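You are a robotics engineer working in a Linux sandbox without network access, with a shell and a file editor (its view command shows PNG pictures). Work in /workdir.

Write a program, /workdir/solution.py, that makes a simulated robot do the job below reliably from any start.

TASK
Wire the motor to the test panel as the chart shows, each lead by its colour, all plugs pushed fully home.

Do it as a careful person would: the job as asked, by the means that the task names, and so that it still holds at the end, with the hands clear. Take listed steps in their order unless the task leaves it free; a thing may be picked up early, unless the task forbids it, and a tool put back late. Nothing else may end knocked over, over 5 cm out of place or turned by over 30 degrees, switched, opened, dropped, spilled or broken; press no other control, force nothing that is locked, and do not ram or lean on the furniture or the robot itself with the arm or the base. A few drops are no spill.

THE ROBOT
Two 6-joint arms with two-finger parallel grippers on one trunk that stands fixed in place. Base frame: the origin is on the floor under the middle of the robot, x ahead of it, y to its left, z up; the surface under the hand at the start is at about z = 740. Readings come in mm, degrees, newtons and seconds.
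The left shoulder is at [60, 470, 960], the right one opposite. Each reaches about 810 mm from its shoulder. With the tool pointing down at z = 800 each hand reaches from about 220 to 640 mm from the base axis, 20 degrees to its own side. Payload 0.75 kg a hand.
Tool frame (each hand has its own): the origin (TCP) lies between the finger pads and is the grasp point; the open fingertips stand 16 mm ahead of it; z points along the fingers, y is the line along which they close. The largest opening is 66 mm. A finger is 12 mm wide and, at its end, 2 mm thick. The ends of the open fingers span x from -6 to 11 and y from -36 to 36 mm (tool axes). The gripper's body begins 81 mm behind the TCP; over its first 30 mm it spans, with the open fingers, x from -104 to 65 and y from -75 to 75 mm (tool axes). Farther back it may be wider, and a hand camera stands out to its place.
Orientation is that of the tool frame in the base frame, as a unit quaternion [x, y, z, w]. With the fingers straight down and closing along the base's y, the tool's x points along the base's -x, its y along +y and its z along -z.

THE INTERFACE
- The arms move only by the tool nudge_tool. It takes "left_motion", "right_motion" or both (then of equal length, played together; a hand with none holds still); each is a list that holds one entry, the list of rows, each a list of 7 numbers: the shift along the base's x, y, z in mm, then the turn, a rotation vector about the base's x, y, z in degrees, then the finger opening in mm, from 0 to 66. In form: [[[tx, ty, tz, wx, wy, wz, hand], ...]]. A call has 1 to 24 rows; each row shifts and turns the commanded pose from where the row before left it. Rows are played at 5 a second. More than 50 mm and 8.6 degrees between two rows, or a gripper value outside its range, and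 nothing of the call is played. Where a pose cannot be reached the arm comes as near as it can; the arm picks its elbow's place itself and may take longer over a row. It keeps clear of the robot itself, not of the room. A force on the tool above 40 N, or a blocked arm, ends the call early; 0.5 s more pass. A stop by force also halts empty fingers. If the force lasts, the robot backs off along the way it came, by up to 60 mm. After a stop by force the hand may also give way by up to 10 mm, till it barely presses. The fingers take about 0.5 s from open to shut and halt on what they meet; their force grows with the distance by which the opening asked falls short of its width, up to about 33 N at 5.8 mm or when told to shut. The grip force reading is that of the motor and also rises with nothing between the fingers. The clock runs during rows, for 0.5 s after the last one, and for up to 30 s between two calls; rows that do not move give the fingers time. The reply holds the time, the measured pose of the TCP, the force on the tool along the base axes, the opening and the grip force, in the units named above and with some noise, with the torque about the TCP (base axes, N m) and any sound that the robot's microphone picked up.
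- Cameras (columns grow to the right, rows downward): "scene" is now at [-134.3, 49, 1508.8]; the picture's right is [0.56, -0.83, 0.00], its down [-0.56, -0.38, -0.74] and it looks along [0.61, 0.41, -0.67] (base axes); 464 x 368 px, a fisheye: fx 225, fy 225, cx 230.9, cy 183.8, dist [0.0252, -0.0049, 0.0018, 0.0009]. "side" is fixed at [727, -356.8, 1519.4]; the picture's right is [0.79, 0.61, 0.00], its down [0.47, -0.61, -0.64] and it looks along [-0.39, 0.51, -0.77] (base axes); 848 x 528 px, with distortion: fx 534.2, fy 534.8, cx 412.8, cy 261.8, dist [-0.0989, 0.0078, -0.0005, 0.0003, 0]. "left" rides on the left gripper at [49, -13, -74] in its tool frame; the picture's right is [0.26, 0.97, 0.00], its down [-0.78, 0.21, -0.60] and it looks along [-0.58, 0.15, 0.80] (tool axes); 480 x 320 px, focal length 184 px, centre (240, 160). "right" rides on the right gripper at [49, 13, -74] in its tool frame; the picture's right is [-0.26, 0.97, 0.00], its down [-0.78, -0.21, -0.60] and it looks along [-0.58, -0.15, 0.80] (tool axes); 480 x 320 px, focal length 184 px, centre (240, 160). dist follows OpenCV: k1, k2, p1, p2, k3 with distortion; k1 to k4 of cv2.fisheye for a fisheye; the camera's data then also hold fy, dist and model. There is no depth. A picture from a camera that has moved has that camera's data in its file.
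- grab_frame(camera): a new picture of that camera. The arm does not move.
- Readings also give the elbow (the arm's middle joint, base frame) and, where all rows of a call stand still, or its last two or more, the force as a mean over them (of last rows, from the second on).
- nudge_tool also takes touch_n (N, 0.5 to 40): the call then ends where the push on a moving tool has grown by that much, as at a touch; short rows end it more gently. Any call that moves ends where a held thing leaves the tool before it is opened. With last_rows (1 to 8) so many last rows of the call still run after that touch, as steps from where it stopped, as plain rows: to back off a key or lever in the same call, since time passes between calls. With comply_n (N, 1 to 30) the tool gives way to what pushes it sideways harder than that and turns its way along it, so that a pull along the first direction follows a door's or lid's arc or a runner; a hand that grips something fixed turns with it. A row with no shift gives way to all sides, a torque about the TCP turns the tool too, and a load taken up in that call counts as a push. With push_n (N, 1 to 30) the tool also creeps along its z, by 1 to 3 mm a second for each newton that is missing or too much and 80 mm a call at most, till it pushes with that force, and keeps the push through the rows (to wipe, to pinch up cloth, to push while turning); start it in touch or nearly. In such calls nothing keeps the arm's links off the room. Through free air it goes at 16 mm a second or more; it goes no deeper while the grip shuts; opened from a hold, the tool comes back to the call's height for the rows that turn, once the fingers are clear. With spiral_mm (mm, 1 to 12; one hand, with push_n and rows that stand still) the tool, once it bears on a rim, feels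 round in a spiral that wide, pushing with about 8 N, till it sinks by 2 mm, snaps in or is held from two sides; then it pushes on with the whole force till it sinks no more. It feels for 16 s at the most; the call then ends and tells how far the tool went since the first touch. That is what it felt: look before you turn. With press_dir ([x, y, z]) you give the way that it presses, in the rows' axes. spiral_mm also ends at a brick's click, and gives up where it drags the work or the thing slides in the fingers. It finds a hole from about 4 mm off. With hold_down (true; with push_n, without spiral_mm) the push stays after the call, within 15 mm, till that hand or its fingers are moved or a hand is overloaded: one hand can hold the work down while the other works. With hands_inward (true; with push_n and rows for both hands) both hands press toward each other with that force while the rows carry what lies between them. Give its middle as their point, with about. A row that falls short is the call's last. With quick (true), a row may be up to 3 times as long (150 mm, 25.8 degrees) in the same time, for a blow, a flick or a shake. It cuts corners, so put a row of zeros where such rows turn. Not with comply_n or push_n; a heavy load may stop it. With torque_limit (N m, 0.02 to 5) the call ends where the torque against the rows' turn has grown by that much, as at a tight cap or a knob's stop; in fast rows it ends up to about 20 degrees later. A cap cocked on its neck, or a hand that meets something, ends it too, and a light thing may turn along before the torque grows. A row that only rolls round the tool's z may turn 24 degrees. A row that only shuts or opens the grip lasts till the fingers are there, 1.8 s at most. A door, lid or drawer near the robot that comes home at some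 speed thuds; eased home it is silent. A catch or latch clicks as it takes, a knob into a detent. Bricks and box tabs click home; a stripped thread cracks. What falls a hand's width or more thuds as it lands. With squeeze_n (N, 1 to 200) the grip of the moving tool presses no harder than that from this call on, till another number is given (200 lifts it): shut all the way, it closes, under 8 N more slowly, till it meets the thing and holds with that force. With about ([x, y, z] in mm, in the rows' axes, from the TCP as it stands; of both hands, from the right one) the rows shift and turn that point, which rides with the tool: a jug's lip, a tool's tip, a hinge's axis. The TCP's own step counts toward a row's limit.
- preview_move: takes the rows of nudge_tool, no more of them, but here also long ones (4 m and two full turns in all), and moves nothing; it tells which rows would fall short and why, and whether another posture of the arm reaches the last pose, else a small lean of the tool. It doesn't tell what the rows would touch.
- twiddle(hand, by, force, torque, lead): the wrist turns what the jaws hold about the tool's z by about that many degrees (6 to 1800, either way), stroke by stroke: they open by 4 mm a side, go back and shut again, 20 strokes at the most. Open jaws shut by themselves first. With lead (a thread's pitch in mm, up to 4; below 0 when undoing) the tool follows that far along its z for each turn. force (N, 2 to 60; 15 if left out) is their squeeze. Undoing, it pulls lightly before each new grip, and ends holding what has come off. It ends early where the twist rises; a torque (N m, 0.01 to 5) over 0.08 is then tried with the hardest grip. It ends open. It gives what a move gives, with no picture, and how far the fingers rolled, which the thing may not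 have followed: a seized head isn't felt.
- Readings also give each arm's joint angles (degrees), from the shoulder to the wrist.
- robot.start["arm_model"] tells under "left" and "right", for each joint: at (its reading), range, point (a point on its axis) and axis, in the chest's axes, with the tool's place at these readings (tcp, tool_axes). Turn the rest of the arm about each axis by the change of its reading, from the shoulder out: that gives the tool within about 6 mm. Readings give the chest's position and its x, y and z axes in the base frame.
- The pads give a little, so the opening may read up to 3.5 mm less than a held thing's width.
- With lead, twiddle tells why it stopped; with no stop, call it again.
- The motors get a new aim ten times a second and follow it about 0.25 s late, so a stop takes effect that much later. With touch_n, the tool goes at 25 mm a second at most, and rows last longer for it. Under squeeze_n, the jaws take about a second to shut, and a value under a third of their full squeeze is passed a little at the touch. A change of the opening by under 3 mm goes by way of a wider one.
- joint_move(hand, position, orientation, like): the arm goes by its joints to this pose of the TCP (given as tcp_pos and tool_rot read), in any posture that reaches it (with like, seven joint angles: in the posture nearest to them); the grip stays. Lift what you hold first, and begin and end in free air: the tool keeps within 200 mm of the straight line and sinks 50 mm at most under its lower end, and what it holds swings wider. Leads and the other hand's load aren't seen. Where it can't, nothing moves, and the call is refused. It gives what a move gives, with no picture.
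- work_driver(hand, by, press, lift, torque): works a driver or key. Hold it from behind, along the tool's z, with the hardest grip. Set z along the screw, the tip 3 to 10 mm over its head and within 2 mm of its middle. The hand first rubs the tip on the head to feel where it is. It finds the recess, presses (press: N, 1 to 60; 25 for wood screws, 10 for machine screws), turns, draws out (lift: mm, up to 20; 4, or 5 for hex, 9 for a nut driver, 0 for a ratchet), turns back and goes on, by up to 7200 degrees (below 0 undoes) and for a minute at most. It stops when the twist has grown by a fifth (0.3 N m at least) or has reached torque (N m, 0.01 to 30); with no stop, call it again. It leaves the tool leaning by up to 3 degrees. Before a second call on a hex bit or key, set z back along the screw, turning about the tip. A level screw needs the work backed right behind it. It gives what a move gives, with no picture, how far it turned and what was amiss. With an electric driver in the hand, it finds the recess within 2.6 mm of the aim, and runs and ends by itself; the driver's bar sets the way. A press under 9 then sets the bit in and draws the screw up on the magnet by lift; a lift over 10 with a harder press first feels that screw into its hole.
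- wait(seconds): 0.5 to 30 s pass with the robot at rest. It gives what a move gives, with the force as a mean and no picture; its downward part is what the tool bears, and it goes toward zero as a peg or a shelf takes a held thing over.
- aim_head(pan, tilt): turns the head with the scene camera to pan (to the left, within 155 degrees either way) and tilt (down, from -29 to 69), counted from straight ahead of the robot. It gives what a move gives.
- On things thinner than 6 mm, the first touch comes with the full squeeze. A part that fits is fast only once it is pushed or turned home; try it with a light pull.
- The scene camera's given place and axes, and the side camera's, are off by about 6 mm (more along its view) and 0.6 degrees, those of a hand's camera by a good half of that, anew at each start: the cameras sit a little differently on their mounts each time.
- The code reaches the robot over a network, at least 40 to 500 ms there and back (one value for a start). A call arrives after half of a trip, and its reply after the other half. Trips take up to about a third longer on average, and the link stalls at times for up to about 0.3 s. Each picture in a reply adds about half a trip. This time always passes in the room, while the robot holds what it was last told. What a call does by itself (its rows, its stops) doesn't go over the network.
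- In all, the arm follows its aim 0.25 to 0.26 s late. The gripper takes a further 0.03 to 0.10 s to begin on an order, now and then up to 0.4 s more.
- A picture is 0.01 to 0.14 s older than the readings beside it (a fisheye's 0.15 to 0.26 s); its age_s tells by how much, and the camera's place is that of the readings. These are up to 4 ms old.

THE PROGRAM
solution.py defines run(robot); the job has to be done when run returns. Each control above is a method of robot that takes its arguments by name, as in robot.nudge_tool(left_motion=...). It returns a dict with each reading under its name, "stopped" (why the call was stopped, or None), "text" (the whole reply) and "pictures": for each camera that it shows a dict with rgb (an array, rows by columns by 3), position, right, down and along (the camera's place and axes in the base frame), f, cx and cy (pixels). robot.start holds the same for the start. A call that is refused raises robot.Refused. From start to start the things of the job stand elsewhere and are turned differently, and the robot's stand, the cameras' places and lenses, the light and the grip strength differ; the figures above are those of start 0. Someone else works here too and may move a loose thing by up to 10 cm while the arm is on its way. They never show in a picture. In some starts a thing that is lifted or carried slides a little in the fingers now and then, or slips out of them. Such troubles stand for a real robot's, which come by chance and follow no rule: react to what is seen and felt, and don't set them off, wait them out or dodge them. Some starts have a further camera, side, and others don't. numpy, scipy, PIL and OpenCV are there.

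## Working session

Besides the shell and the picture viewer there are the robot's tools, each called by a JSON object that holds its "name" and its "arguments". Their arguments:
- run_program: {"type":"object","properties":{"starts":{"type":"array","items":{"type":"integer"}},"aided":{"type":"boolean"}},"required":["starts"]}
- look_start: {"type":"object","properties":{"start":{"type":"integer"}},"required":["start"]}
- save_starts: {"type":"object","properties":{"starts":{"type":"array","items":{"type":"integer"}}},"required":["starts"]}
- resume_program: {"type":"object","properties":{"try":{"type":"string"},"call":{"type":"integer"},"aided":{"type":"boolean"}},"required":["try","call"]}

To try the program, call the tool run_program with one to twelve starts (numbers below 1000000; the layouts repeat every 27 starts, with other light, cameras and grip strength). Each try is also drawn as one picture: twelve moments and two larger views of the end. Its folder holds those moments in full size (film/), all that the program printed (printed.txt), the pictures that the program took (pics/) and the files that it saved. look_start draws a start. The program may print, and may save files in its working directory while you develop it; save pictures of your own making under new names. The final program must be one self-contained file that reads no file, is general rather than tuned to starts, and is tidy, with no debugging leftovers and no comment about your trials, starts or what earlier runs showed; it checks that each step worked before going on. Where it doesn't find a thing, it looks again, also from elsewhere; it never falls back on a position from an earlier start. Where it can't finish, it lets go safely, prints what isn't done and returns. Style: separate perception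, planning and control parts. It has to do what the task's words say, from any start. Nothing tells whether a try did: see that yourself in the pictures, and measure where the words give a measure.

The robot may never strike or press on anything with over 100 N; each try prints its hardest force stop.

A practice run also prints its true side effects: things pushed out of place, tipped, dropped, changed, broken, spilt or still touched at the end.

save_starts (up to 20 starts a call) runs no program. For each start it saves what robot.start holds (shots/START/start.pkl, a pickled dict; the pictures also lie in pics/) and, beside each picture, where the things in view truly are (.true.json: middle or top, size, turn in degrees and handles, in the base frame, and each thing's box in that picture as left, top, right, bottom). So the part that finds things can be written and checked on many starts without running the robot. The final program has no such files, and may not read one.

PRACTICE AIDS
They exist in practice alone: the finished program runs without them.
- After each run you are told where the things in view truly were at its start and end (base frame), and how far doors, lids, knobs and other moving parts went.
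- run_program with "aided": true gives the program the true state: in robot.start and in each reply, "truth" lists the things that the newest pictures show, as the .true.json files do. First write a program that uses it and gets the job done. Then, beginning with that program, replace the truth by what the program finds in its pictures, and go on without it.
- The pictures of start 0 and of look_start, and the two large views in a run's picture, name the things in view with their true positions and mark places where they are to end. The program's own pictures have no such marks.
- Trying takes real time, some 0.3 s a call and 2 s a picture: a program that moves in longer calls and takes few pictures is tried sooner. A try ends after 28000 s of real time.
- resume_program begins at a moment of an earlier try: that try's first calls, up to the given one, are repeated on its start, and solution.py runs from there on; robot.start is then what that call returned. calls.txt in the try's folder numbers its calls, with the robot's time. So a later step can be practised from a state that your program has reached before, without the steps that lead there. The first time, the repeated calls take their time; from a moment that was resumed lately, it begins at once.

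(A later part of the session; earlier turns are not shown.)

```bash
cd /workdir && cat src/30_planning.py
```

```text
# ======================================================================================
# Planning
# ======================================================================================

ROBOT_SLAB = (-400, -700, 770), (180, 700, 837)
CHART_ROOM = (140, -600, -45), (400, 300, 235)          # in the panel's frame
STIFF_LEAD = (-16, -16, 0), (16, 16, 58)                # about a socket: its plug, and the lead that rises from it
FINGER_TIP = np.array([(8.4, 0, 16), (8.4, 2, 16), (-1.3, 0, 16), (-1.3, 2, 16)])
FINGER_HULL = np.array([(12, 10, -2), (-8, 10, -2), (16.6, 20, -25), (-16, 20, -25), (16.6, 4, -25), (-16, 4, -25),
                        (27.5, 27, -46), (27.5, 5, -46), (-26, 27, -52), (-26, 7, -52), (0, 27, -45),
                        (20, 27, -70), (-24, 27, -70)])
HAND_HULL = np.concatenate([grid([-28, 0, 28], np.linspace(-75, 75, 9), [-81, -108]),
                            grid([48], [-36, -12, 12, 36], [-72]), grid([65], [-36, -12, 12, 36], [-85, -110]),
                            *(grid([x], [-21, 0, 21], [z]) for x, z in ((-55, -88), (-80, -90), (-104, -96), (-114, -117))),
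                            grid([-42], [-42, -14, 14, 42], [-88, -112]), grid([-35, 35], [-35, 0, 35], [-140, -175])])
CRUISE_Z = 925.0
HOVER = 11.0                  # of a pin over its socket, while they are lined up

# Where a plug can be taken: how near to its tip the fingertips come there, and its radius.  It is taken by
# the pin or the neck only to draw it out of a corner.
PARTS = {"body": (28.0, BODY_RADIUS), "pin": (3.0, PIN_RADIUS), "neck": (51.0, 2.5)}
GAPS = {(6, 6): 0.0, (3, 3): 0.8, (6, 1): 1.2, (1, 6): 1.2}        # between a plug and the open fingers, and their costs
PARKED = {hand: Pose(np.array([330.0, 520.0 * side, 1000.0]), leaning(180, 0)) for hand, side in SIDE.items()}

# In this order no lead that is plugged in at both ends passes over an empty socket.
WIRING_ORDER = [CHART["red"], CHART["red"], CHART["green"], CHART["green"], ("ROTOR OUT",), ("LAMP OUT",), ("FIELD IN",),
                ("LAMP IN",), ("SUPPLY NEUTRAL",), ("AMMETER OUT",)]


def room_round(bench, points):
    """How far points are from the nearest hard thing other than the table."""
    distances = [box_distance(points, ROBOT_SLAB), box_distance(bench.panel.pose.to_local(points), CHART_ROOM)]
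    for thing in bench.units:
        local = thing.pose.to_local(points)
        distances += [box_distance(local, box) for box in (thing.deck, *thing.parts)]
    distances += [box_distance(points - bench.socket(name), ((-7, -7, 0), (7, 7, 42))) for name in bench.seated]
    return np.min(distances, axis=0)


def hand_points(tool, opening):
    """Points on the fingertips, the rest of the fingers, and the gripper's body."""
    tips, fingers = (np.concatenate([on_finger(part, side, opening) for side in (1, -1)]) for part in (FINGER_TIP, FINGER_HULL))
    return [tool.to_world(part) for part in (tips, fingers, HAND_HULL)]


def clearance(bench, hand, tool, opening):
    """The room left round the hand beyond its margins; only the fingertips may touch the table."""
    parts = hand_points(tool, opening) + [KINEMATICS[hand].forearm(tool)]
    points, margins = np.concatenate(parts), np.repeat([0.0, 0.5, 6.0, 42.0], [len(part) for part in parts])
    over_table = points[:, 2] - TABLE_Z + np.where(margins > 2, 0, 12)
    over_plugs = [box_distance(parts[2] - bench.socket(name), STIFF_LEAD).min() for name in bench.seated]
    return min([(np.minimum(room_round(bench, points), over_table) - margins).min()] + over_plugs)


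def snagging(bench, points):
    """How deep points reach into the room where the leads arch over the seated plugs."""
    return max([0.0] + [-box_distance(points - bench.socket(name), ((-40, -32, 0), (25, 32, 95))).min() for name in bench.seated])


def strain(bench, hand, tool, opening):
    """What a pose costs for being near a joint's limit or near things; infinite where it can't be taken."""
    leeway = KINEMATICS[hand].leeway(tool)
    room = clearance(bench, hand, tool, opening) if leeway > 4 else -1
    if room < 0:
        return np.inf
    return (max(0, 14 - leeway) / 6 + max(0, 5 - room) / 4
            + snagging(bench, np.concatenate(hand_points(tool, opening))) / 25)


def wrist_travel(hand, start, goal):
    return np.abs(KINEMATICS[hand].joints(goal) - KINEMATICS[hand].joints(start))[3:].max()


def cheapest(options, extra):
    """Of (cost, option) pairs the one that costs least once extra(option), which is never negative, is added."""
    best = np.inf, None
    for cost, option in sorted(options, key=lambda pair: pair[0]):
        if cost >= best[0]:
            break
        total = cost + extra(option)
        if total < best[0]:
            best = total, option
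    return best


def plan_route(bench, hand, start, goal, opening, lowest=CRUISE_Z):
    """Poses to pass on the way to a goal: up, across at a height where the way is clear, and down."""
    kinematics = KINEMATICS[hand]

    def route(height, back):
        ends = [end.shifted(UP * max(0, height - end.at[2]) - [back, 0, 0]) for end in (start, goal)]
        for index, end in enumerate(ends):
            inward = unit((kinematics.shoulder - end.at) * [1, 1, 0])
            while kinematics.joints(ends[index])[2] < 28:
                ends[index] = ends[index].shifted(inward * 5)
        return ends + [goal]

    def trouble(option):
        poses = kinematics.path(*route(*option)[:2], step=25)
        room = min(clearance(bench, hand, pose, opening) for pose in poses)
        points = np.concatenate([part for pose in poses[:-1] or poses for part in hand_points(pose, opening)])
        return 5 * max(0, 12 - room) + snagging(bench, points - UP * 15) / 8

    options = [(rise / 50 + back / 30, (lowest + rise, back)) for rise in (0, 40, 80, 130) for back in (0, 70)]
    return route(*cheapest(options, trouble)[1])


def plan_look(bench, hand, start, target, eye, headings=range(0, 360, 30)):
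    """A pose whose camera, from about target + eye, sees the target just over the fingertips: (cost, pose)."""
    mount, inward = nominal_mount(hand), unit((KINEMATICS[hand].shoulder - target) * [1, 1, 0])
    ray, options = mount.axes @ unit(np.array([0.0, -0.36, 1.0])), []
    for heading, nearer in itertools.product(headings, (0, 70, 140)):
        place, upright = eye + inward * nearer, leaning(heading, 18)
        axes = swing(upright @ ray, unit(-place)) @ upright
        tool = Pose(target + place - axes @ mount.at, axes)
        options.append((nearer / 50 + wrist_travel(hand, start, tool) / 150, tool))
    return cheapest(options, lambda tool: strain(bench, hand, tool, 66))


class Style(NamedTuple):
    """The fingers slant towards the pin, roll about the plug, and may come askew, turning it as they shut."""
    hand: str
    part: str = "body"
    slant: float = 50
    roll: float = 0
    skew: float = 0
    gaps: tuple = (6, 6)

    @property
    def radius(self):
        return PARTS[self.part][1]

    @property
    def opening(self):
        return 2 * self.radius + sum(self.gaps)

    @property
    def span(self):
        """The opening that there must be room for; on its way to a thin part, a finger may slide down a wall."""
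        return self.opening - 5 * (self.part != "body")


@dataclass
class Grasp:
    style: Style
    plug: Plug
    tool: Pose
    hold: Plug                # the plug in tool axes
    depth: float              # of the fingertips beyond the plug's axis
    onward: np.ndarray        # the way the hand comes in
    grounded: bool            # whether the fingertips then stand on what the plug lies on


def make_hold(slant, depth=BODY_RADIUS, part="body"):
    """A plug at slant degrees to the fingers, whose tips reach depth beyond its axis."""
    axis = about_y(slant)[:, 2]
    through = -about_y(slant)[:, 0]
    return Plug(axis * ((FINGER_TIP @ axis).max() + PARTS[part][0]) + through * ((FINGER_TIP @ through).max() - depth), axis)


def slant_of(hold):
    return np.degrees(np.arctan2(hold.axis[0], hold.axis[2]))


def make_grasp(bench, plug, style):
    """The deepest grasp of that style that the fingertips have room for, or None."""
    closing = turn(plug.axis * style.roll) @ plug.right
    over = np.cross(closing, plug.axis)
    axes = turn(over * style.skew) @ np.array([over, closing, plug.axis]).T @ about_y(-style.slant)
    for depth in np.arange(7.0, 1.4, -0.5):
        hold = make_hold(style.slant, depth, style.part)
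        hold.tip[1] = (style.gaps[1] - style.gaps[0]) / 2
        tool = Pose(plug.middle - axes @ hold.middle, axes)
        tips = np.concatenate([hand_points(tool, opening)[0] for opening in (2 * style.radius - 2, style.span)])
        height = tips[:8, 2].min() - bench.ground(plug.middle)
        if height > 0.45 and room_round(bench, tips).min() > 0.3:
            onward = unit(-UP + axes[:, 1] * axes[2, 1] * style.radius / BODY_RADIUS + axes[:, 2] * abs(plug.axis[2]) * 1.5)
            return Grasp(style, plug, tool, hold, depth, onward, height < 2.2)
    return None


def grasp_strain(bench, grasp):
    """What a grasp costs for being shallow or awkward; infinite where it can't be made."""
    cost = 0.0 if grasp else np.inf
    for back in (0, 25, 65):
        if cost == np.inf:
            return cost
        cost = max(cost, strain(bench, grasp.style.hand, grasp.tool.shifted(-grasp.onward * back), grasp.style.span))
    return cost + max(0, 3.5 - grasp.depth) * grasp.style.radius / 2


def grasp_styles(bench, hand, plug, socket):
    """The ways to take a plug, as (cost, style); those after which it has to be laid down and taken anew cost most."""
    lying = plug.middle[2] - bench.ground(plug.middle) < BODY_RADIUS + 5
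    rolls = (0, 12, -12, 22, -22, 30, -30) if lying else range(-90, 91, 15)
    holds = {("body", slant): 8 + abs(slant - 80) / 40 for slant in (34, 42, 50, 56, 62, 75, 90, 105, 120, 140)}
    for (part, slant), cost in holds.items():
        if slant < 65:
            holds[part, slant] = min(cost, abs(slant - 50) / 7 + plan_insertion(bench, hand, make_hold(slant), socket)[0])
    holds |= {("pin", 90): 12.5, ("pin", 115): 13, ("neck", 90): 14, ("neck", 60): 14}
    walled = -2 * min(0, *room_round(bench, plug.middle + np.outer([10, -10], plug.right)))
    for (part, slant), roll, skew, gaps in itertools.product(holds, rolls, (0, 12, -12, 24, -24), GAPS):
        style = Style(hand, part, slant, roll, skew, gaps)
        cost = holds[part, slant] + (roll / (16 if lying else 70)) ** 2 * style.radius / BODY_RADIUS + GAPS[gaps]
        if part == "body":
            crowded = sum(max(0, BODY_RADIUS + gap + 3 - room) for gap, room in zip(gaps, plug.room))
            yield cost + (skew / 18) ** 2 * (12 / sum(gaps)) + crowded / 2 + walled, style
        elif not skew:
            yield cost, style


def plan_grasp(bench, plug, socket, hands=tuple(SIDE), failed=(), like=None):
    """The best grasp of a plug that is bound for a socket: (cost, grasp).

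    It is unlike the styles that have failed, and close to the grasp like if one is given.
    """
    options = [(cost + sum(2.5 * (style.part == old.part) + 2 * (style[:-1] == old[:-1]) for old in failed), style)
               for hand in hands for cost, style in grasp_styles(bench, hand, plug, socket)]

    def extra(style):
        grasp = make_grasp(bench, plug, style)
        change = grasp and like and np.linalg.norm(turn_between(like.tool.axes, grasp.tool.axes)) / 8 + 4 * (style.part != like.style.part)
        return grasp_strain(bench, grasp) + (change or 0)

    cost, style = cheapest(options, extra)
    return cost, style and make_grasp(bench, plug, style)


def choose_plug(bench, plugs, sockets, failed=()):
    """Which socket to fill, and by which grasp of which plug; the lead's other plug should be dragged little."""
    best = np.inf, (None, None)
    for plug, socket in itertools.product(plugs, sockets):
        cost, grasp = plan_grasp(bench, plug, socket, failed=failed)
        cost = cost / 3 + 6 * plug.buried + 15 * max(0, 0.52 - plug.score)
        for other in plugs:
            if other is not plug:
                cost += np.linalg.norm((other.at(110.0) - bench.socket(socket))[:2]) / 50
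                cost += max(0, 70 - room_round(bench, other.middle)) / 15
        if cost < best[0]:
            best = cost, (socket, grasp)
    return best[1]


def upright_pose(hold, tip, heading):
    """The tool that stands a held plug on its tip, with the camera's side towards heading."""
    axes = leaning(heading, -slant_of(hold))
    axes = swing(axes @ hold.axis, -UP) @ axes
    return Pose(tip - axes @ hold.tip, axes)


def plan_insertion(bench, hand, hold, socket, start=None, tried=()):
    """The heading from which a hand best puts a held plug into a socket: (cost, heading)."""
    square, tip = heading_of(-bench.unit_of(socket).pose.axes[:, 0]), bench.home(socket).tip

    def extra(heading):
        tool = upright_pose(hold, tip, heading)
        cost = max(strain(bench, hand, tool, 22), strain(bench, hand, tool.shifted(UP * 45), 12))
        if start is not None:
            cost += angle_between(start.axes[:, 1], tool.axes[:, 1]) / 60
        return cost + max(0, 25 - KINEMATICS[hand].joints(tool)[4]) / 12

    options = [((aside / 50) ** 2, square + aside) for aside in range(-70, 71, 10)]
    return cheapest([option for option in options if all(abs(wrap(option[1] - old)) > 35 for old in tried)], extra)


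def plan_press(bench, hold, socket, tried):
    """The hand that best takes hold of the plug in a socket, and its heading, which is unlike those tried."""
    others = copy.copy(bench)
    others.seated = bench.seated - {socket}
    plans = {hand: plan_insertion(others, hand, hold, socket, tried=tried) for hand in SIDE}
    hand = min(plans, key=lambda name: plans[name][0])
    return hand, plans[hand][1]


def plan_put_down(bench, hand, start, hold, socket):
    """The pose that lays a held plug on a clear part of the table, from where it can go into its socket."""
    held, goal, front = hold.placed(start), bench.socket(socket), bench.panel.pose.at[0]
    anchors = [bench.socket(name) for name in CHART[COLOUR_OF[socket]] if name in bench.seated]
    inserters = [other for other in SIDE if plan_insertion(bench, other, make_hold(50), socket)[1] is not None]

    def place_cost(middle):
        cost = np.linalg.norm((middle - held.middle)[:2]) / 120 + np.linalg.norm((middle - goal)[:2]) / 250
        for anchor in anchors:
            slack = max(125, *(np.linalg.norm((place - anchor)[:2]) + 15 for place in (held.middle, goal)))
            cost += max(0, np.linalg.norm((middle - anchor)[:2]) - slack) / 8
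        return cost + max(0, 70 - room_round(bench, middle)) / 20

    places = grid(np.arange(max(265, front - 240), front - 50, 20), np.arange(-440, 560, 25), [TABLE_Z + BODY_RADIUS])
    options = []
    for middle in sorted(places, key=place_cost)[:120]:
        cost = place_cost(middle) + 25 * bench.clutter(middle, 26)
        options += [(cost + abs(twist) / 80, (middle, heading_of(held.axis) + twist)) for twist in range(-160, 161, 20)]

    def laid(option):
        axis = about_z(option[1])[:, 0]
        axes = leaning(option[1], np.clip(90 - slant_of(hold), -45, 45))
        tool = Pose(option[0] - axes @ hold.middle, axes)
        sunk = TABLE_Z - np.concatenate(hand_points(tool, 12)[:2])[:, 2].min()
        return Plug(option[0] + axis * BODY_MIDDLE, axis), tool.shifted(UP * max(0, sunk))

    def extra(option):
        plug, tool = laid(option)
        cost = strain(bench, hand, tool, 26)
        if cost == np.inf or room_round(bench, plug.tip) < 15:
            return np.inf
        return cost + min((np.mean([min(6, grasp_strain(bench, make_grasp(bench, plug, Style(other, skew=skew))))
                                    for skew in (-15, 0, 15)]) for other in inserters), default=0)

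    option = cheapest(options, extra)[1]
    return option and laid(option)[1]
```

```bash
cd /workdir && cat src/40_arm.py src/42_insertion.py dev/faults.py dev/ed.py
```

```text
# ======================================================================================
# Control: one arm
# ======================================================================================

# In degrees for each joint: how far friction makes it trail its command, and a swing that frees it.
FRICTION = np.array([0.17, 1.1, 0.44, 0.25, 0.28, 0.27])
FREEING_SWING = np.array([1.3, 3.8, 2.6, 2.0, 2.0, 2.0])
STIFFNESS = np.array([1.0, 4.0, 3.6, 1.4, 2.3, 0.5])        # N m for each degree
SWING_PARTS = (1, 1, 0.55, 0.28, 0.12, 0.04, 0)
STIR_PARTS = (0.6, 0.8, 1, 1, 1, 1, 1, 1, 0.8, 0.7, 0.6, 0.5, 0.3, 0)
PAD_GIVE = 1.5
LIGHT_SQUEEZE, FULL_SQUEEZE = 12, 200


class Arm:
    """Moves one hand.  Its poses are true ones: the errors of the readings are allowed for."""

    def __init__(self, robot, hand, errors):
        self.robot, self.hand, self.errors = robot, hand, errors
        self.kinematics = KINEMATICS[hand]
        self._read(robot.start)
        self.sent, self.opening = self.reading, float(np.clip(self.width, 0, 66))
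        self.way = np.ones(6)
        self.sounds = []

    def _read(self, reply):
        self.reading = Pose(np.array(reply[self.hand + "_tcp_pos"], float),
                            Rotation.from_quat(reply[self.hand + "_tool_rot"]).as_matrix())
        self.force = np.array(reply[self.hand + "_force"], float)
        self.width = reply[self.hand + "_width"]

    @property
    def pose(self):
        return self.errors.true_pose(self.reading)

    @property
    def command(self):
        """Where the hand was last told to be, which the soft joints only roughly follow."""
        return self.errors.true_pose(self.sent)

    def holds(self, part="body"):
        """Whether the shut fingers stand about as far apart as that part of a plug is thick."""
        return self.opening == 0 and self.width > 1 and abs(self.width + PAD_GIVE - 2 * PARTS[part][1]) < 2.2

    def picture(self):
        view = HandView(self.robot.grab_frame(camera=self.hand)["pictures"][self.hand], self.hand, self.width)
        self.reading = view.reading
        return view

    def play(self, poses, opening=None, **options):
        """Commands the poses one after the other, five a second; false if the move was stopped or refused."""
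        self.opening = self.opening if opening is None else float(opening)
        poses, rows = [self.errors.reading_of(pose) for pose in poses], []
        for before, after in zip([self.sent] + poses, poses):
            step = before.step_to(after)
            count = int(max(np.linalg.norm(step[:3]) / 49.5, np.linalg.norm(step[3:]) / 8.5)) + 1
            rows += [[*map(float, step / count), self.opening]] * count
        while rows:
            try:
                reply = self.robot.nudge_tool(**{self.hand + "_motion": [rows[:24]]}, **options)
            except self.robot.Refused:
                note('REFUSED', _tb.format_exc()[-200:])  # dev
                return False
            self._read(reply)
            self.sounds += re.findall("snap|pop", str(reply.get("heard")))
            if reply["stopped"] or any("out of reach" in key for key in reply):
                self.sent = self.reading
                return False
            for row in rows[:24]:
                self.sent = Pose(self.sent.at + row[:3], turn(row[3:6]) @ self.sent.axes)
            rows = rows[24:]
        return True

    def shift(self, by, step=25.0, **options):
        start, count = self.command, int(np.linalg.norm(by) / step + 0.999) or 1
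        return self.play([start.shifted(by * part) for part in np.arange(1, count + 1) / count], **options)

    def grip(self, opening, squeeze=FULL_SQUEEZE):
        return self.play([self.command], opening, squeeze_n=squeeze)

    def travel(self, goals, step=45.0, **options):
        poses = [self.command]
        for goal in goals:
            if np.abs(poses[-1].step_to(goal)).max() > 0.5:
                poses += self.kinematics.path(poses[-1], goal, step)
        return self.play(poses[1:] or poses, **options)

    def arrive(self, goal, onward, **options):
        """Brings the hand itself to the goal, each joint turning the way it has to go on along onward.

        What it then misses the goal by is put down to the command, so that the next arrival is closer.
        """
        joints = self.kinematics.joints(goal)
        self.way = np.where(self.kinematics.joints(goal.shifted(onward)) >= joints - 1e-4, 1.0, -1.0)
        swings = [self.kinematics.pose(joints + self.way * (FRICTION - FREEING_SWING * part)) for part in SWING_PARTS]
        if not self.play(self.kinematics.path(self.command, swings[0], 30) + swings[1:], **options):
            return False
        missed = self.errors.reading_of(goal).step_to(self.reading)
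        note('   arrive', missed)  # dev
        self.sent = Pose(self.sent.at + np.clip(missed[:3], -12, 12), turn(np.clip(missed[3:], -2, 2)) @ self.sent.axes)
        return True

    def trim(self, point, target, onward, tolerance):
        """After arrive, brings a point of the tool onto the line that runs along onward through the target.

        Where a joint has gone too far the arm swings back and comes again, so that its friction stays as it was.
        """
        for gain in (0.9, 0.7, 0.5):
            pose = self.pose
            miss, joints = target - pose.to_world(point), self.kinematics.joints(pose)
            if np.linalg.norm(miss - onward * (miss @ onward)) < tolerance:
                break
            miss = gain * (miss - onward * np.clip(miss @ onward, -2, 0))
            errors = [self.kinematics.joints_with_wrist(pose.at + miss + onward * ahead, joints[3:]) - joints
                      for ahead in (0, -1.5, 1.5)]
            error = min(errors, key=lambda turns: (turns * self.way < -0.05).any())
            aim, overshot = self.kinematics.joints(self.command) + error, (error * self.way < -0.05).any()
            back = self.way * FREEING_SWING * [1, 1, 1, 0, 0, 0]
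            poses = [aim - back * part for part in SWING_PARTS] if overshot else [aim - error / 2, aim]
            if not self.play([self.kinematics.pose(joints) for joints in poses]):
                break
            note('   trim was', miss / gain, 'now', target - self.pose.to_world(point), overshot)  # dev

    def feel_along(self, way, distance, beyond):
        """After arrive, goes on by about a distance, and by up to beyond more; true if the hand met something."""
        start, told = self.pose.at, 0.0
        for goal in [*np.arange(7, distance - 4, 7), *np.arange(distance - 1, distance + beyond + 1, 2.5)]:
            free, told = self.shift(way * (goal - told), step=5), goal
            note('   feel %.1f of %.1f: behind %.1f' % (told, distance, told - (self.pose.at - start) @ way), self.force)  # dev
            if told - (self.pose.at - start) @ way > (2.2 if told > distance - 2 else 5) or not free:
                return True
        return False

    def ease(self, goal, point, force=0.0, stir=0.0):
        """After arrive, a short move that ends with a point of the tool pressing down with a force.

        Each joint is told its angle at the goal, what its friction takes if it has to turn, and its share of the
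        force.  With stir, the wrist then circles by so many degrees.
        """
        joints = self.kinematics.joints(goal)
        urge = np.clip((joints - self.kinematics.joints(self.pose)) / 0.22, -1, 1)
        drops = [goal.to_world(point)[2] - self.kinematics.pose(joints + nudge).to_world(point)[2] for nudge in np.eye(6)]
        aim = self.kinematics.pose(joints + FRICTION * urge + force * np.degrees(drops) / 1000 / STIFFNESS)
        circles = [aim.turned(turn(aim.axes @ about_z(60 * step)[:, 0] * stir * size), aim.to_world(-UP * HAND_LENGTH))
                   for step, size in enumerate(STIR_PARTS)]
        return self.play(self.kinematics.path(self.command, aim, 3.0) + (circles if stir else []))

    def relax(self):
        """Takes the command back to where the hand is, so that it presses no more."""
        return self.play([self.pose])


SEATING_FORCE = 16.0                    # more than a plug needs, less than squeezes a lead that is caught under it
NEAR_SIDE = np.array([0.8, 0.0])        # the slanted hand urges a pin ahead as it presses, so it aims a little short


@dataclass
class Insertion:
    """A plug in the hand and in line with a socket, whose mouth is given as the arm reckons it."""
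    arm: Arm
    hold: Plug
    mouth: np.ndarray
    heading: float

    def __post_init__(self):
        self.idle, self.heard = self.arm.force[2], len(self.arm.sounds)

    @property
    def offset(self):
        """Of the pin's tip from the mouth: towards the heading, across it, and up."""
        return (self.arm.pose.to_world(self.hold.tip) - self.mouth) @ about_z(self.heading)

    @property
    def depth(self):
        return -self.offset[2]

    @property
    def sunk(self):
        """Whether the hand has gone farther than the plug can have."""
        return self.depth > min(PIN_LENGTH + 7, self.hold.tip @ self.hold.axis - (FINGER_TIP @ self.hold.axis).max() - 1)

    @property
    def snapped(self):
        return self.arm.sounds[self.heard:][-1:] == ["snap"]

    def move(self, aside, depth, force=0.0, stir=0.0):
        tip = self.mouth + about_z(self.heading) @ [*aside, -depth]
        free = self.arm.ease(upright_pose(self.hold, tip, self.heading), self.hold.tip, force, stir)
        note('   move', np.array([*aside, depth, force]), 'at', self.offset, 'F', self.arm.force @ about_z(self.heading), true_near(self.mouth), 'stir' * bool(stir))  # dev
        return free

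    def enter(self, aside):
        """Lowers the pin lightly onto the socket, and stirs it if it stands on the rim; true if it slides in."""
        aside = aside + NEAR_SIDE
        if not self.move(aside, -4):
            return False
        self.idle = max(self.idle, self.arm.force[2])
        aim = aside - 0.4 * (self.offset[:2] - aside)
        for depth, force, stir in ((3, 0, 0), (7, 1, 0), (7, 2, 0.75), (7, 4, 1.1)):
            if not self.move(aim, depth, force, stir) or self.depth < -3:
                return False
            if self.depth > 4.2:
                return True
            aim = aim - 0.4 * np.clip(self.offset[:2] - aside, -1.5, 1.5)
        return False

    def seat(self, limit):
        """Pushes the plug on in line, harder step by step up to a limit, and rocks it if it binds; true once it snaps."""
        rocking, bias, force = [(0, 1.5), (0, -1.5), (1.5, 0), (-1.5, 0), (0, 0)], np.zeros(2), 0.0
        for _ in range(16):
            if self.snapped or self.sunk or not rocking:
                break
            force = np.clip(self.arm.force[2] - self.idle + 3, 3, min(force + 5, limit))
            bias = np.clip(bias - 0.4 * self.offset[:2], -3, 3)
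            depth = self.depth + (4 if self.depth < 8 else 2.5)
            if not self.move(bias + (rocking.pop() if force > limit - 2 else 0), depth, force):
                break
        for more, rock in ((1, 0), (3, 1), (4, -1)) if self.snapped else ():       # it snaps a little short of home
            if self.sunk or not self.move(bias + [rock, 0], self.depth + 2, min(max(force, 10) + more, 18)) or self.depth > PIN_LENGTH:
                break
        self.arm.relax()
        return self.snapped

    def regrip(self, depth):
        """Takes the plug anew, free of strain, as it stands by itself at a depth; true if it alone is between the fingers."""
        arm = self.arm
        arm.grip(21)
        self.hold = make_hold(slant_of(self.hold))
        self.move((0, 0), depth)
        self.move(-0.5 * self.offset[:2], depth)
        arm.grip(0, LIGHT_SQUEEZE)
        note('REGRIP', '', arm.width, self.offset, true_near(self.mouth))  # dev
        if arm.holds():
            arm.relax()
            arm.grip(0)
        self.hold = Plug(self.mouth - UP * depth, -UP).placed(arm.pose.inverse())
        note('   regripped', arm.width, self.hold.tip, true_near(self.mouth))  # dev
        return arm.holds()

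    def drive_home(self, limit):
        """Seats a plug that has entered, in a new grip if it binds or the fingers slide; true once it snaps."""
        if not self.seat(SEATING_FORCE) and self.depth > 10 and self.regrip(min(self.depth, PIN_LENGTH - 3)):
            self.seat(limit)
        return self.snapped

    def withdraw(self):
        """Draws the pin back in line, harder step by step; true once it is clear of the socket."""
        for force in (2, 4, 7, 10, 14, 18, 18):
            self.move((0, 0), min(self.depth, PIN_LENGTH) - 8, -force)
            if self.depth < -4:
                return True
        return False


# ---- dev: injected faults
_F = dict(rng=None, armed=None, motor=None, n=0)
def _rng(w):
    if _F['rng'] is None:
        _F['rng'] = np.random.default_rng(int(abs(sum(w.robot.start['left_tcp_pos']) * 10 + sum(w.robot.start['left_force']) * 1000))); _F['motor'] = _F['rng'].integers(1, 4)
    return _F['rng']
_carry, _play, _reach = Wiring.carry, Arm.play, Wiring.reach_for
def _c(self, hold, socket, by=(0, 0, 0)):
    r = _rng(self); u = r.random()
    _F['armed'] = ('slip' if u < .2 else 'slide', r.uniform(.15, 1.15)) if u < .45 else None
    if self.bench.unit_of(socket) is self.bench.motor:
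        _F['n'] += 1
        if _F['n'] == _F['motor']:
            m = self.bench.motor; d = about_z(r.uniform(190, 280))[:, 0] * r.uniform(25, 90); a = r.uniform(-15, 15)
            m.pose = Pose(m.pose.at + d, about_z(a) @ m.pose.axes); note('FAULT', 'motor', d, a)
    try: return _carry(self, hold, socket, by)
    finally: _F['armed'] = None
def _pl(self, poses, opening=None, **o):
    if not _F['armed']: return _play(self, poses, opening, **o)
    (kind, part), _F['armed'] = _F['armed'], None
    k = int(np.clip(len(poses) * part, 1, len(poses)))
    if not _play(self, poses[:k], opening, **o): return False
    note('FAULT', kind, part, self.pose.at)
    if kind == 'slip':
        self.grip(18); _play(self, [self.command] * 2); self.grip(0)
        return False
    self.grip(0, 1); self.shift(UP * 6); self.shift(-UP * 6); self.grip(0)
    return _play(self, poses[k:] or poses[-1:], opening, **o)
def _r(self, grasp, socket, views, failed):
    r = _rng(self)
    if r.random() < .2:
        for _ in range(10):
            d = about_z(r.uniform(0, 360))[:, 0] * r.uniform(25, 100); R = about_z(r.uniform(-40, 40)); m = grasp.plug.middle
            X = Pose(m + d - R @ m, R); g = plan_grasp(self.bench, grasp.plug.placed(X), socket)[1]
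            if g:
                for v in views: v.camera, v.tool = X.carry(v.camera), X.carry(v.tool)
                note('FAULT', 'moved', d); grasp = g; break
    return _reach(self, grasp, socket, views, failed)
Wiring.carry, Arm.play, Wiring.reach_for = _c, _pl, _r

def sub(f,a,b,n=1):
    f='/workdir/'+f; s=open(f).read(); assert s.count(a)>=1,(f,a); open(f,'w').write(s.replace(a,b) if n==0 else s.replace(a,b,n))
def cut(f,a,b,new):
    f='/workdir/'+f; s=open(f).read(); i=s.index(a); j=s.index(b,i) if b else len(s); open(f,'w').write(s[:i]+new+s[j:])
G,V,ED,H,U,P,B,PL,A,T=['src/'+n+'.py' for n in '10_geometry 20_view 21_edges 22_hand 24_units 26_plugs 28_bench 30_planning 40_arm 50_task'.split()]
```

```bash
cd /workdir && cat dev/t51.py dev/wrap.py dev/load.py nt.sh ev.sh; cat dev/smoke.py; ls runs | tail -20
```

```text
import pickle,numpy as np
from collections import Counter
np.set_printoptions(precision=2,suppress=True,linewidth=200)
R=sum([pickle.load(open(f'/workdir/tmp/fits{n}.pkl','rb')) for n in ('016','017')],[])
for th in ('panel','motor'):
  for late in (0,1):
    S=[r for r in R if r[2]==th and (r[1]>26)==late]
    print(th,late,Counter((len(r[3]),bool(r[3][-1][0])) for r in S))
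    G=np.array([(t[1]/t[2],t[4],t[5],min(t[3],default=1)) for r in S for t in r[3][:1] if t[0]])
    print(' first good: ratio',np.percentile(G[:,0],[0,2,10,50]),'mahal',np.percentile(G[:,1],[50,90,99,100]),'move',np.percentile(G[:,2],[50,90,99,100]),'minring',np.percentile(G[:,3],[0,2,10,50]))
for r in R:
    if len(r[3])>1 and (r[3][-1][0] or r[2]=='motor' and r[3][-1][2]>70): print(r[:3],[(int(t[0]),int(t[1]),int(t[2]),round(t[5])) for t in r[3]],np.array(r[3][-1][3]))
print()
for r in R:
    if not r[3][-1][0] and (r[2]=='motor' or r[3][0][2]>70): print(r[:3],[(int(t[1]),int(t[2]),round(t[5])) for t in r[3]],np.array(r[3][0][3]))
for r in R:
    t=r[3][0]
    if t[0] and t[1]/t[2]<.5: print('low',r[:3],int(t[1]),t[2],np.array(t[3]),round(t[5]))


# ---- dev wrapper (not part of the final program)
import pickle as _pk, time as _tm, traceback as _tb
np.set_printoptions(precision=1, suppress=True, linewidth=200)
class _Log:
    def __init__(s, r):
        s._r = r; s.start = r.start; s.Refused = r.Refused; s.n = 0; s.clock = r.start.get('clock', 0); s.t0 = _tm.time(); s.truth = None
        s.f = open('log.pkl', 'wb'); s._put(('start', {}, r.start)); s.notes = open('notes.txt', 'w'); s.shown = open('shown.pkl', 'wb'); s.brief = []; s.state = open('state.pkl', 'wb')
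    def _put(s, e):
        _pk.dump(e, s.f); s.f.flush()
    def __getattr__(s, name):
        f = getattr(s._r, name)
        def g(**k):
            if s.clock > LIMIT + 200: raise TimeoutError
            t = _tm.time(); r = f(**k); r['wall'] = _tm.time() - t; s.n += 1; s.clock = r.get('clock', s.clock)
            s.truth = r.get('truth')
            s._put((name, k, r))
            if r.get('stopped') or r.get('heard') or any('out of reach' in a for a in r):
                note('   !', r.get('stopped'), r.get('heard'), [(a, r[a]) for a in r if 'out of reach' in a])
            return r
        return g
_run = run
_L = None
def note(*a):
    print('[%d %.0fs]' % (_L.n, _L.clock), *a, file=_L.notes, flush=True)
    if a[0] in ('MISSED', 'FAILED', 'NO GRASP', 'NOT FOUND', 'PRESS', 'REFIND', 'JAM', 'REGRIP', 'REFUSED', 'FAULT'): _L.brief.append('%s %s@%d' % (a[0][:6], str(a[1])[:5], _L.n))
def _true(colour): return [(np.array(t['centre']), t.get('tilt')) for t in _L.truth or [] if t['name'] == colour + ' plug']
def _err(colour, p):
    T = _true(colour)
    if not T: return ''
    c, tilt = min(T, key=lambda t: np.linalg.norm(t[0] - p.at(28.))); return 'true %s tilt %s err %s' % (c, tilt, p.at(28.) - c)
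def true_near(p):
    T = [t for t in _L.truth or [] if 'plug' in t['name']]
    if not T: return ''
    t = min(T, key=lambda t: np.linalg.norm(t['centre'] - p - UP * 20)); return 'true %s %s' % (np.array(t['centre']), t.get('tilt'))
def tell(colour, plugs):
    for p in plugs: note('  ', colour, p.middle, 'hd %.0f dip %.0f sc %.2f bu %.2f room %d %d' % (heading_of(p.axis), -np.degrees(np.arcsin(p.axis[2])), p.score, p.buried, *p.room), _err(colour, p))
    if not plugs: note('  ', colour, 'none', _true(colour))
def tell_hold(w, v, colour, a, b, thing=None):
    socket = thing and min(thing.sockets, key=lambda n: np.linalg.norm(thing.socket(n) - b.placed(v.tool).tip))
    ang = lambda h: np.degrees(np.arctan2(h.axis[0], h.axis[2])); d = b.tip - a.tip
    note('   hold w %.1f tip' % w.arm.width, b.tip, 'slant %.1f->%.1f along %.1f across %.1f sc %.2f' % (ang(a), ang(b), d @ a.axis, d @ np.cross(a.axis, [0, 1, 0]), b.score), _err(colour, b.placed(v.tool)))
    show(v, [b.placed(v.tool)], 'hold', socket and round_edge(w.bench.socket(socket), RING_RADIUS, 16).points)
def show(v, plugs, label, pts=None):
    L = []
    for pl in plugs:
        sd = unit(np.cross(pl.axis, pl.middle - v.camera.at)); o = [(0, 2), (18, 2), (18, 6), (46, 6), (56, 2.5)]
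        L.append(v.project(np.array([pl.at(s) + sd * t for s, t in o] + [pl.at(s) - sd * t for s, t in o[::-1]])))
    if pts is not None: L.append(v.project(pts))
    b = _W.bench; fl = lambda p: (p.at, p.axes)
    _pk.dump(dict(n=getattr(v, 'n', 0), label=label, hand=v.hand, width=v.width, tool=fl(v.tool), mount=fl(v.mount), units=[fl(u.pose) for u in b.units], seated=set(b.seated), mat=_W.mats[v.hand], plugs=[(p.tip, p.axis, p.score) for p in plugs]), _L.state); _L.state.flush()
    _pk.dump((_L.n, label, cv2.imencode('.jpg', v.rgb[..., ::-1].astype('u1'), [1, 92])[1], L), _L.shown); _L.shown.flush()
_init, _picture = Wiring.__init__, Arm.picture
def _i(self, robot):
    global _W
    _W = self; _init(self, robot)
def _p(self):
    v = _picture(self); v.n = _L.n; return v
Wiring.__init__, Arm.picture = _i, _p
def run(robot):
    global _L
    _L = _Log(robot)
    try: _run(_L)
    except Exception: print(_tb.format_exc()[-900:]); note(_tb.format_exc())
    finally:
        _L.f.close(); print(*_L.brief, 'wall %.0f cpu %.0f' % (_tm.time() - _L.t0, _tm.process_time()))
import glob,pickle,sys,time,json
sys.path.insert(0,'/workdir')
from mont import mont
for f in sorted(glob.glob('/workdir/src/*.py')): exec(compile(open(f).read(),f,'exec'))
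np.set_printoptions(precision=2,suppress=True,linewidth=200)
def truth_of(s):
    T={}
    for f in glob.glob(f'/workdir/shots/{s}/pics/*.true.json'):
        for t in json.load(open(f))['things']: T[(t['name'],tuple(t['centre']))]=t
    return list(T.values())
def load(run):
    f=open(f'/workdir/runs/{run}/log.pkl','rb'); L=[]
    while True:
        try: e=pickle.load(f)
        except Exception: return L
        if isinstance(e,list): return e
        L.append(e)
def hand_pics(run):
    last={}; out=[]
    for i,(n,k,r) in enumerate(load(run)):
        last.update({a:b for a,b in r.items() if a!='pictures'})
        if n=='grab_frame' and k['camera'] in SIDE:
            h=k['camera']
            out.append(dict(run=run,i=i,h=h,pic=r['pictures'][h],pose=Pose(np.array(last[h+'_tcp_pos']),Rotation.from_quat(last[h+'_tool_rot']).as_matrix()),w=last[h+'_width'],q=np.delete(np.array(last[h+'_joint angles']),2),truth=r.get('truth'),F=np.array(last[h+'_force'])))
    return out
def bgr(p): return np.ascontiguousarray(np.asarray(p['rgb'] if isinstance(p,dict) else p)[...,::-1]).astype('u1')
COL=dict(red=(0,0,255),yellow=(0,255,255),blue=(255,100,0),green=(0,255,0),black=(255,255,255))
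def draw(im,v,pl,c=(255,0,255),k=1,txt=True):
    sd=unit(np.cross(pl.axis,pl.middle-v.camera.at))
    o=[(0,2),(18,2),(18,6),(46,6),(56,2.5)]; pts=np.array([pl.at(s)+sd*t for s,t in o]+[pl.at(s)-sd*t for s,t in o[::-1]])
    u=(v.project(pts)+.5)*k-.5
    if np.abs(u).max()<5000:
        cv2.polylines(im,[np.round(u*8).astype('i4')],True,c,1,cv2.LINE_AA,3)
        if txt: cv2.putText(im,'%.2f z%.0f'%(pl.score,pl.middle[2]),tuple(u[0].astype(int)),0,.4,c)
def moves(run):
    L=load(run); rd=lambda r,h: Pose(np.array(r[h+'_tcp_pos'],float),Rotation.from_quat(r[h+'_tool_rot']).as_matrix())
    sent={h:rd(L[0][2],h) for h in SIDE}; out=[]
    for i,(n,k,r) in enumerate(L):
        if n!='nudge_tool': continue
        for h in SIDE:
            if h+'_motion' in k:
                Q=[KINEMATICS[h].joints(sent[h])]
                for row in k[h+'_motion'][0]:
                    sent[h]=Pose(sent[h].at+row[:3],turn(row[3:6])@sent[h].axes); Q.append(KINEMATICS[h].joints(sent[h]))
                if r['stopped']: sent[h]=rd(r,h)
                out.append(dict(i=i,h=h,Q=np.array(Q),sent=sent[h],pose=rd(r,h),q=np.delete(np.array(r[h+'_joint angles']),2),qi=KINEMATICS[h].joints(rd(r,h)),r=r,k=k))
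    return out

class Replay:
    """stands in for the robot: serves the logged replies in order"""
    class Refused(Exception): pass
    def __init__(s,run,stop=1e9): s.L=load(run); s.start=s.L[0][2]; s.n=0; s.stop=stop
    def __getattr__(s,name):
        def g(**k):
            s.n+=1
            if s.n>s.stop or s.n>=len(s.L): raise StopIteration
            assert s.L[s.n][0]==name,(s.n,name,s.L[s.n][0]); return s.L[s.n][2]
        return g

def states(run,labels=None,L=None):
    """shown views, placed as the program had them"""
    L=L or load(run); f=open(f'/workdir/runs/{run}/state.pkl','rb')
    while True:
        try: s=pickle.load(f)
        except Exception: return
        if labels and not s['label'].startswith(tuple(labels)): continue
        r=L[s['n']][2]; v=HandView(r['pictures'][s['hand']],s['hand'],s['width'])
        class E:
            true_pose=staticmethod(lambda r:Pose(*s['tool'])); mount=staticmethod(lambda:Pose(*s['mount']))
        v.place(E); v.n=s['n']; v.truth=r.get('truth'); v.label=s['label']; v.run=run; v.mat=s['mat']
        b=Bench()
        for u,p in zip(b.units,s['units']): u.pose=Pose(*p)
        b.seated=set(s['seated']); v.bench=b; v.plugs=[Plug(*p) for p in s['plugs']]; v.extra=s
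        yield v
def cached(name,keep=lambda s:True):
    f=open(f'/workdir/tmp/{name}.pkl','rb')
    while True:
        try: s=pickle.load(f)
        except Exception: return
        if not keep(s): continue
        v=HandView(s['pic'],s['hand'],s['width'])
        class E:
            true_pose=staticmethod(lambda r:Pose(*s['tool'])); mount=staticmethod(lambda:Pose(*s['mount']))
        v.place(E); b=Bench()
        for k in ('n','truth','label','run','mat','colour'): setattr(v,k,s[k])
        for u,p in zip(b.units,s['units']): u.pose=Pose(*p)
        b.seated=set(s['seated']); v.bench=b; v.plugs=[Plug(*p) for p in s['plugs']]; b.read_colours(v,v.mat)
        yield v
def true_of(v,p,colour=None):
    T=[t for t in v.truth if t['name']==(colour or v.colour)+' plug']
    return min(T,key=lambda t:np.linalg.norm(t['centre']-p.at(28.))) if T else None
#!/bin/bash
# nt.sh start lo hi [exclude]: notes between calls
d=$(ls -d runs/*_start$1 runs/$1 2>/dev/null | tail -1)
awk -v lo=$2 -v hi=$3 '{n=substr($1,2)+0} n>=lo&&n<=hi' $d/notes.txt | grep -vE "${4:-^$}" | sed 's/  */ /g' | cut -c1-190
#!/bin/bash
# ev.sh RUNNO [pattern]: key events per start
for d in runs/$1_start*; do echo "== $d"; grep -E "${2:-PICK|MISSED|FAILED|NO GRASP|NOT FOUND|put down|! [^N]|pop|Error|PRESS|RIM|REFIND|JAM|REGRIP}" $d/notes.txt | grep -v 'push told' | sed 's/  */ /g' | cut -c1-${3:-110}; done
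# crude smoke test: logged pictures are served for whatever is asked; moves are taken as perfect
exec(open('/workdir/dev/load.py').read())
import os; os.makedirs('/workdir/tmp/smoke',exist_ok=True); os.chdir('/workdir/tmp/smoke')
class Fake:
    class Refused(Exception): pass
    def __init__(s,run):
        s.L=load(run); s.start=s.L[0][2]; s.st=dict(s.start); s.st.pop('pictures'); s.clock=0
        s.p={h:Pose(np.array(s.start[h+'_tcp_pos']),Rotation.from_quat(s.start[h+'_tool_rot']).as_matrix()) for h in SIDE}
    def aim_head(s,**k): return dict(s.st)
    def wait(s,**k): return dict(s.st)
    def nudge_tool(s,**k):
        s.st['heard']=None
        for h in SIDE:
            for row in k.get(h+'_motion',[[]])[0]:
                s.p[h]=Pose(s.p[h].at+row[:3],turn(row[3:6])@s.p[h].axes); s.st[h+'_width']=max(10.4,row[6]); s.clock+=.2
                if row[6]==0 and 790<s.p[h].at[2]<812 and -3<row[2]<0: s.st['heard']='snap'
            s.st[h+'_tcp_pos']=s.p[h].at; s.st[h+'_tool_rot']=Rotation.from_matrix(s.p[h].axes).as_quat()
        s.clock+=.7; s.st['clock']=s.clock; return dict(s.st,stopped=None)
    def grab_frame(s,camera):
        R=[r for n,k,r in s.L[1:] if n=='grab_frame' and k['camera']==camera]
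        if camera not in SIDE: return R[0]
        c=s.p[camera].carry(nominal_mount(camera))
        return min(R,key=lambda r:np.linalg.norm(c.step_to(View(r['pictures'][camera]).camera)))
exec(open('/workdir/solution.py').read()); LIMIT=float(sys.argv[2]); run(Fake(sys.argv[1]))
016_start1023
016_start1024
016_start1025
016_start1026
017_start5401
017_start5402
017_start5403
017_start5404
017_start5405
017_start5406
017_start5407
017_start5408
017_start5409
017_start5410
018_start2711
018_start2712
018_start2713
018_start2714
018_start2715
018_start2716
```

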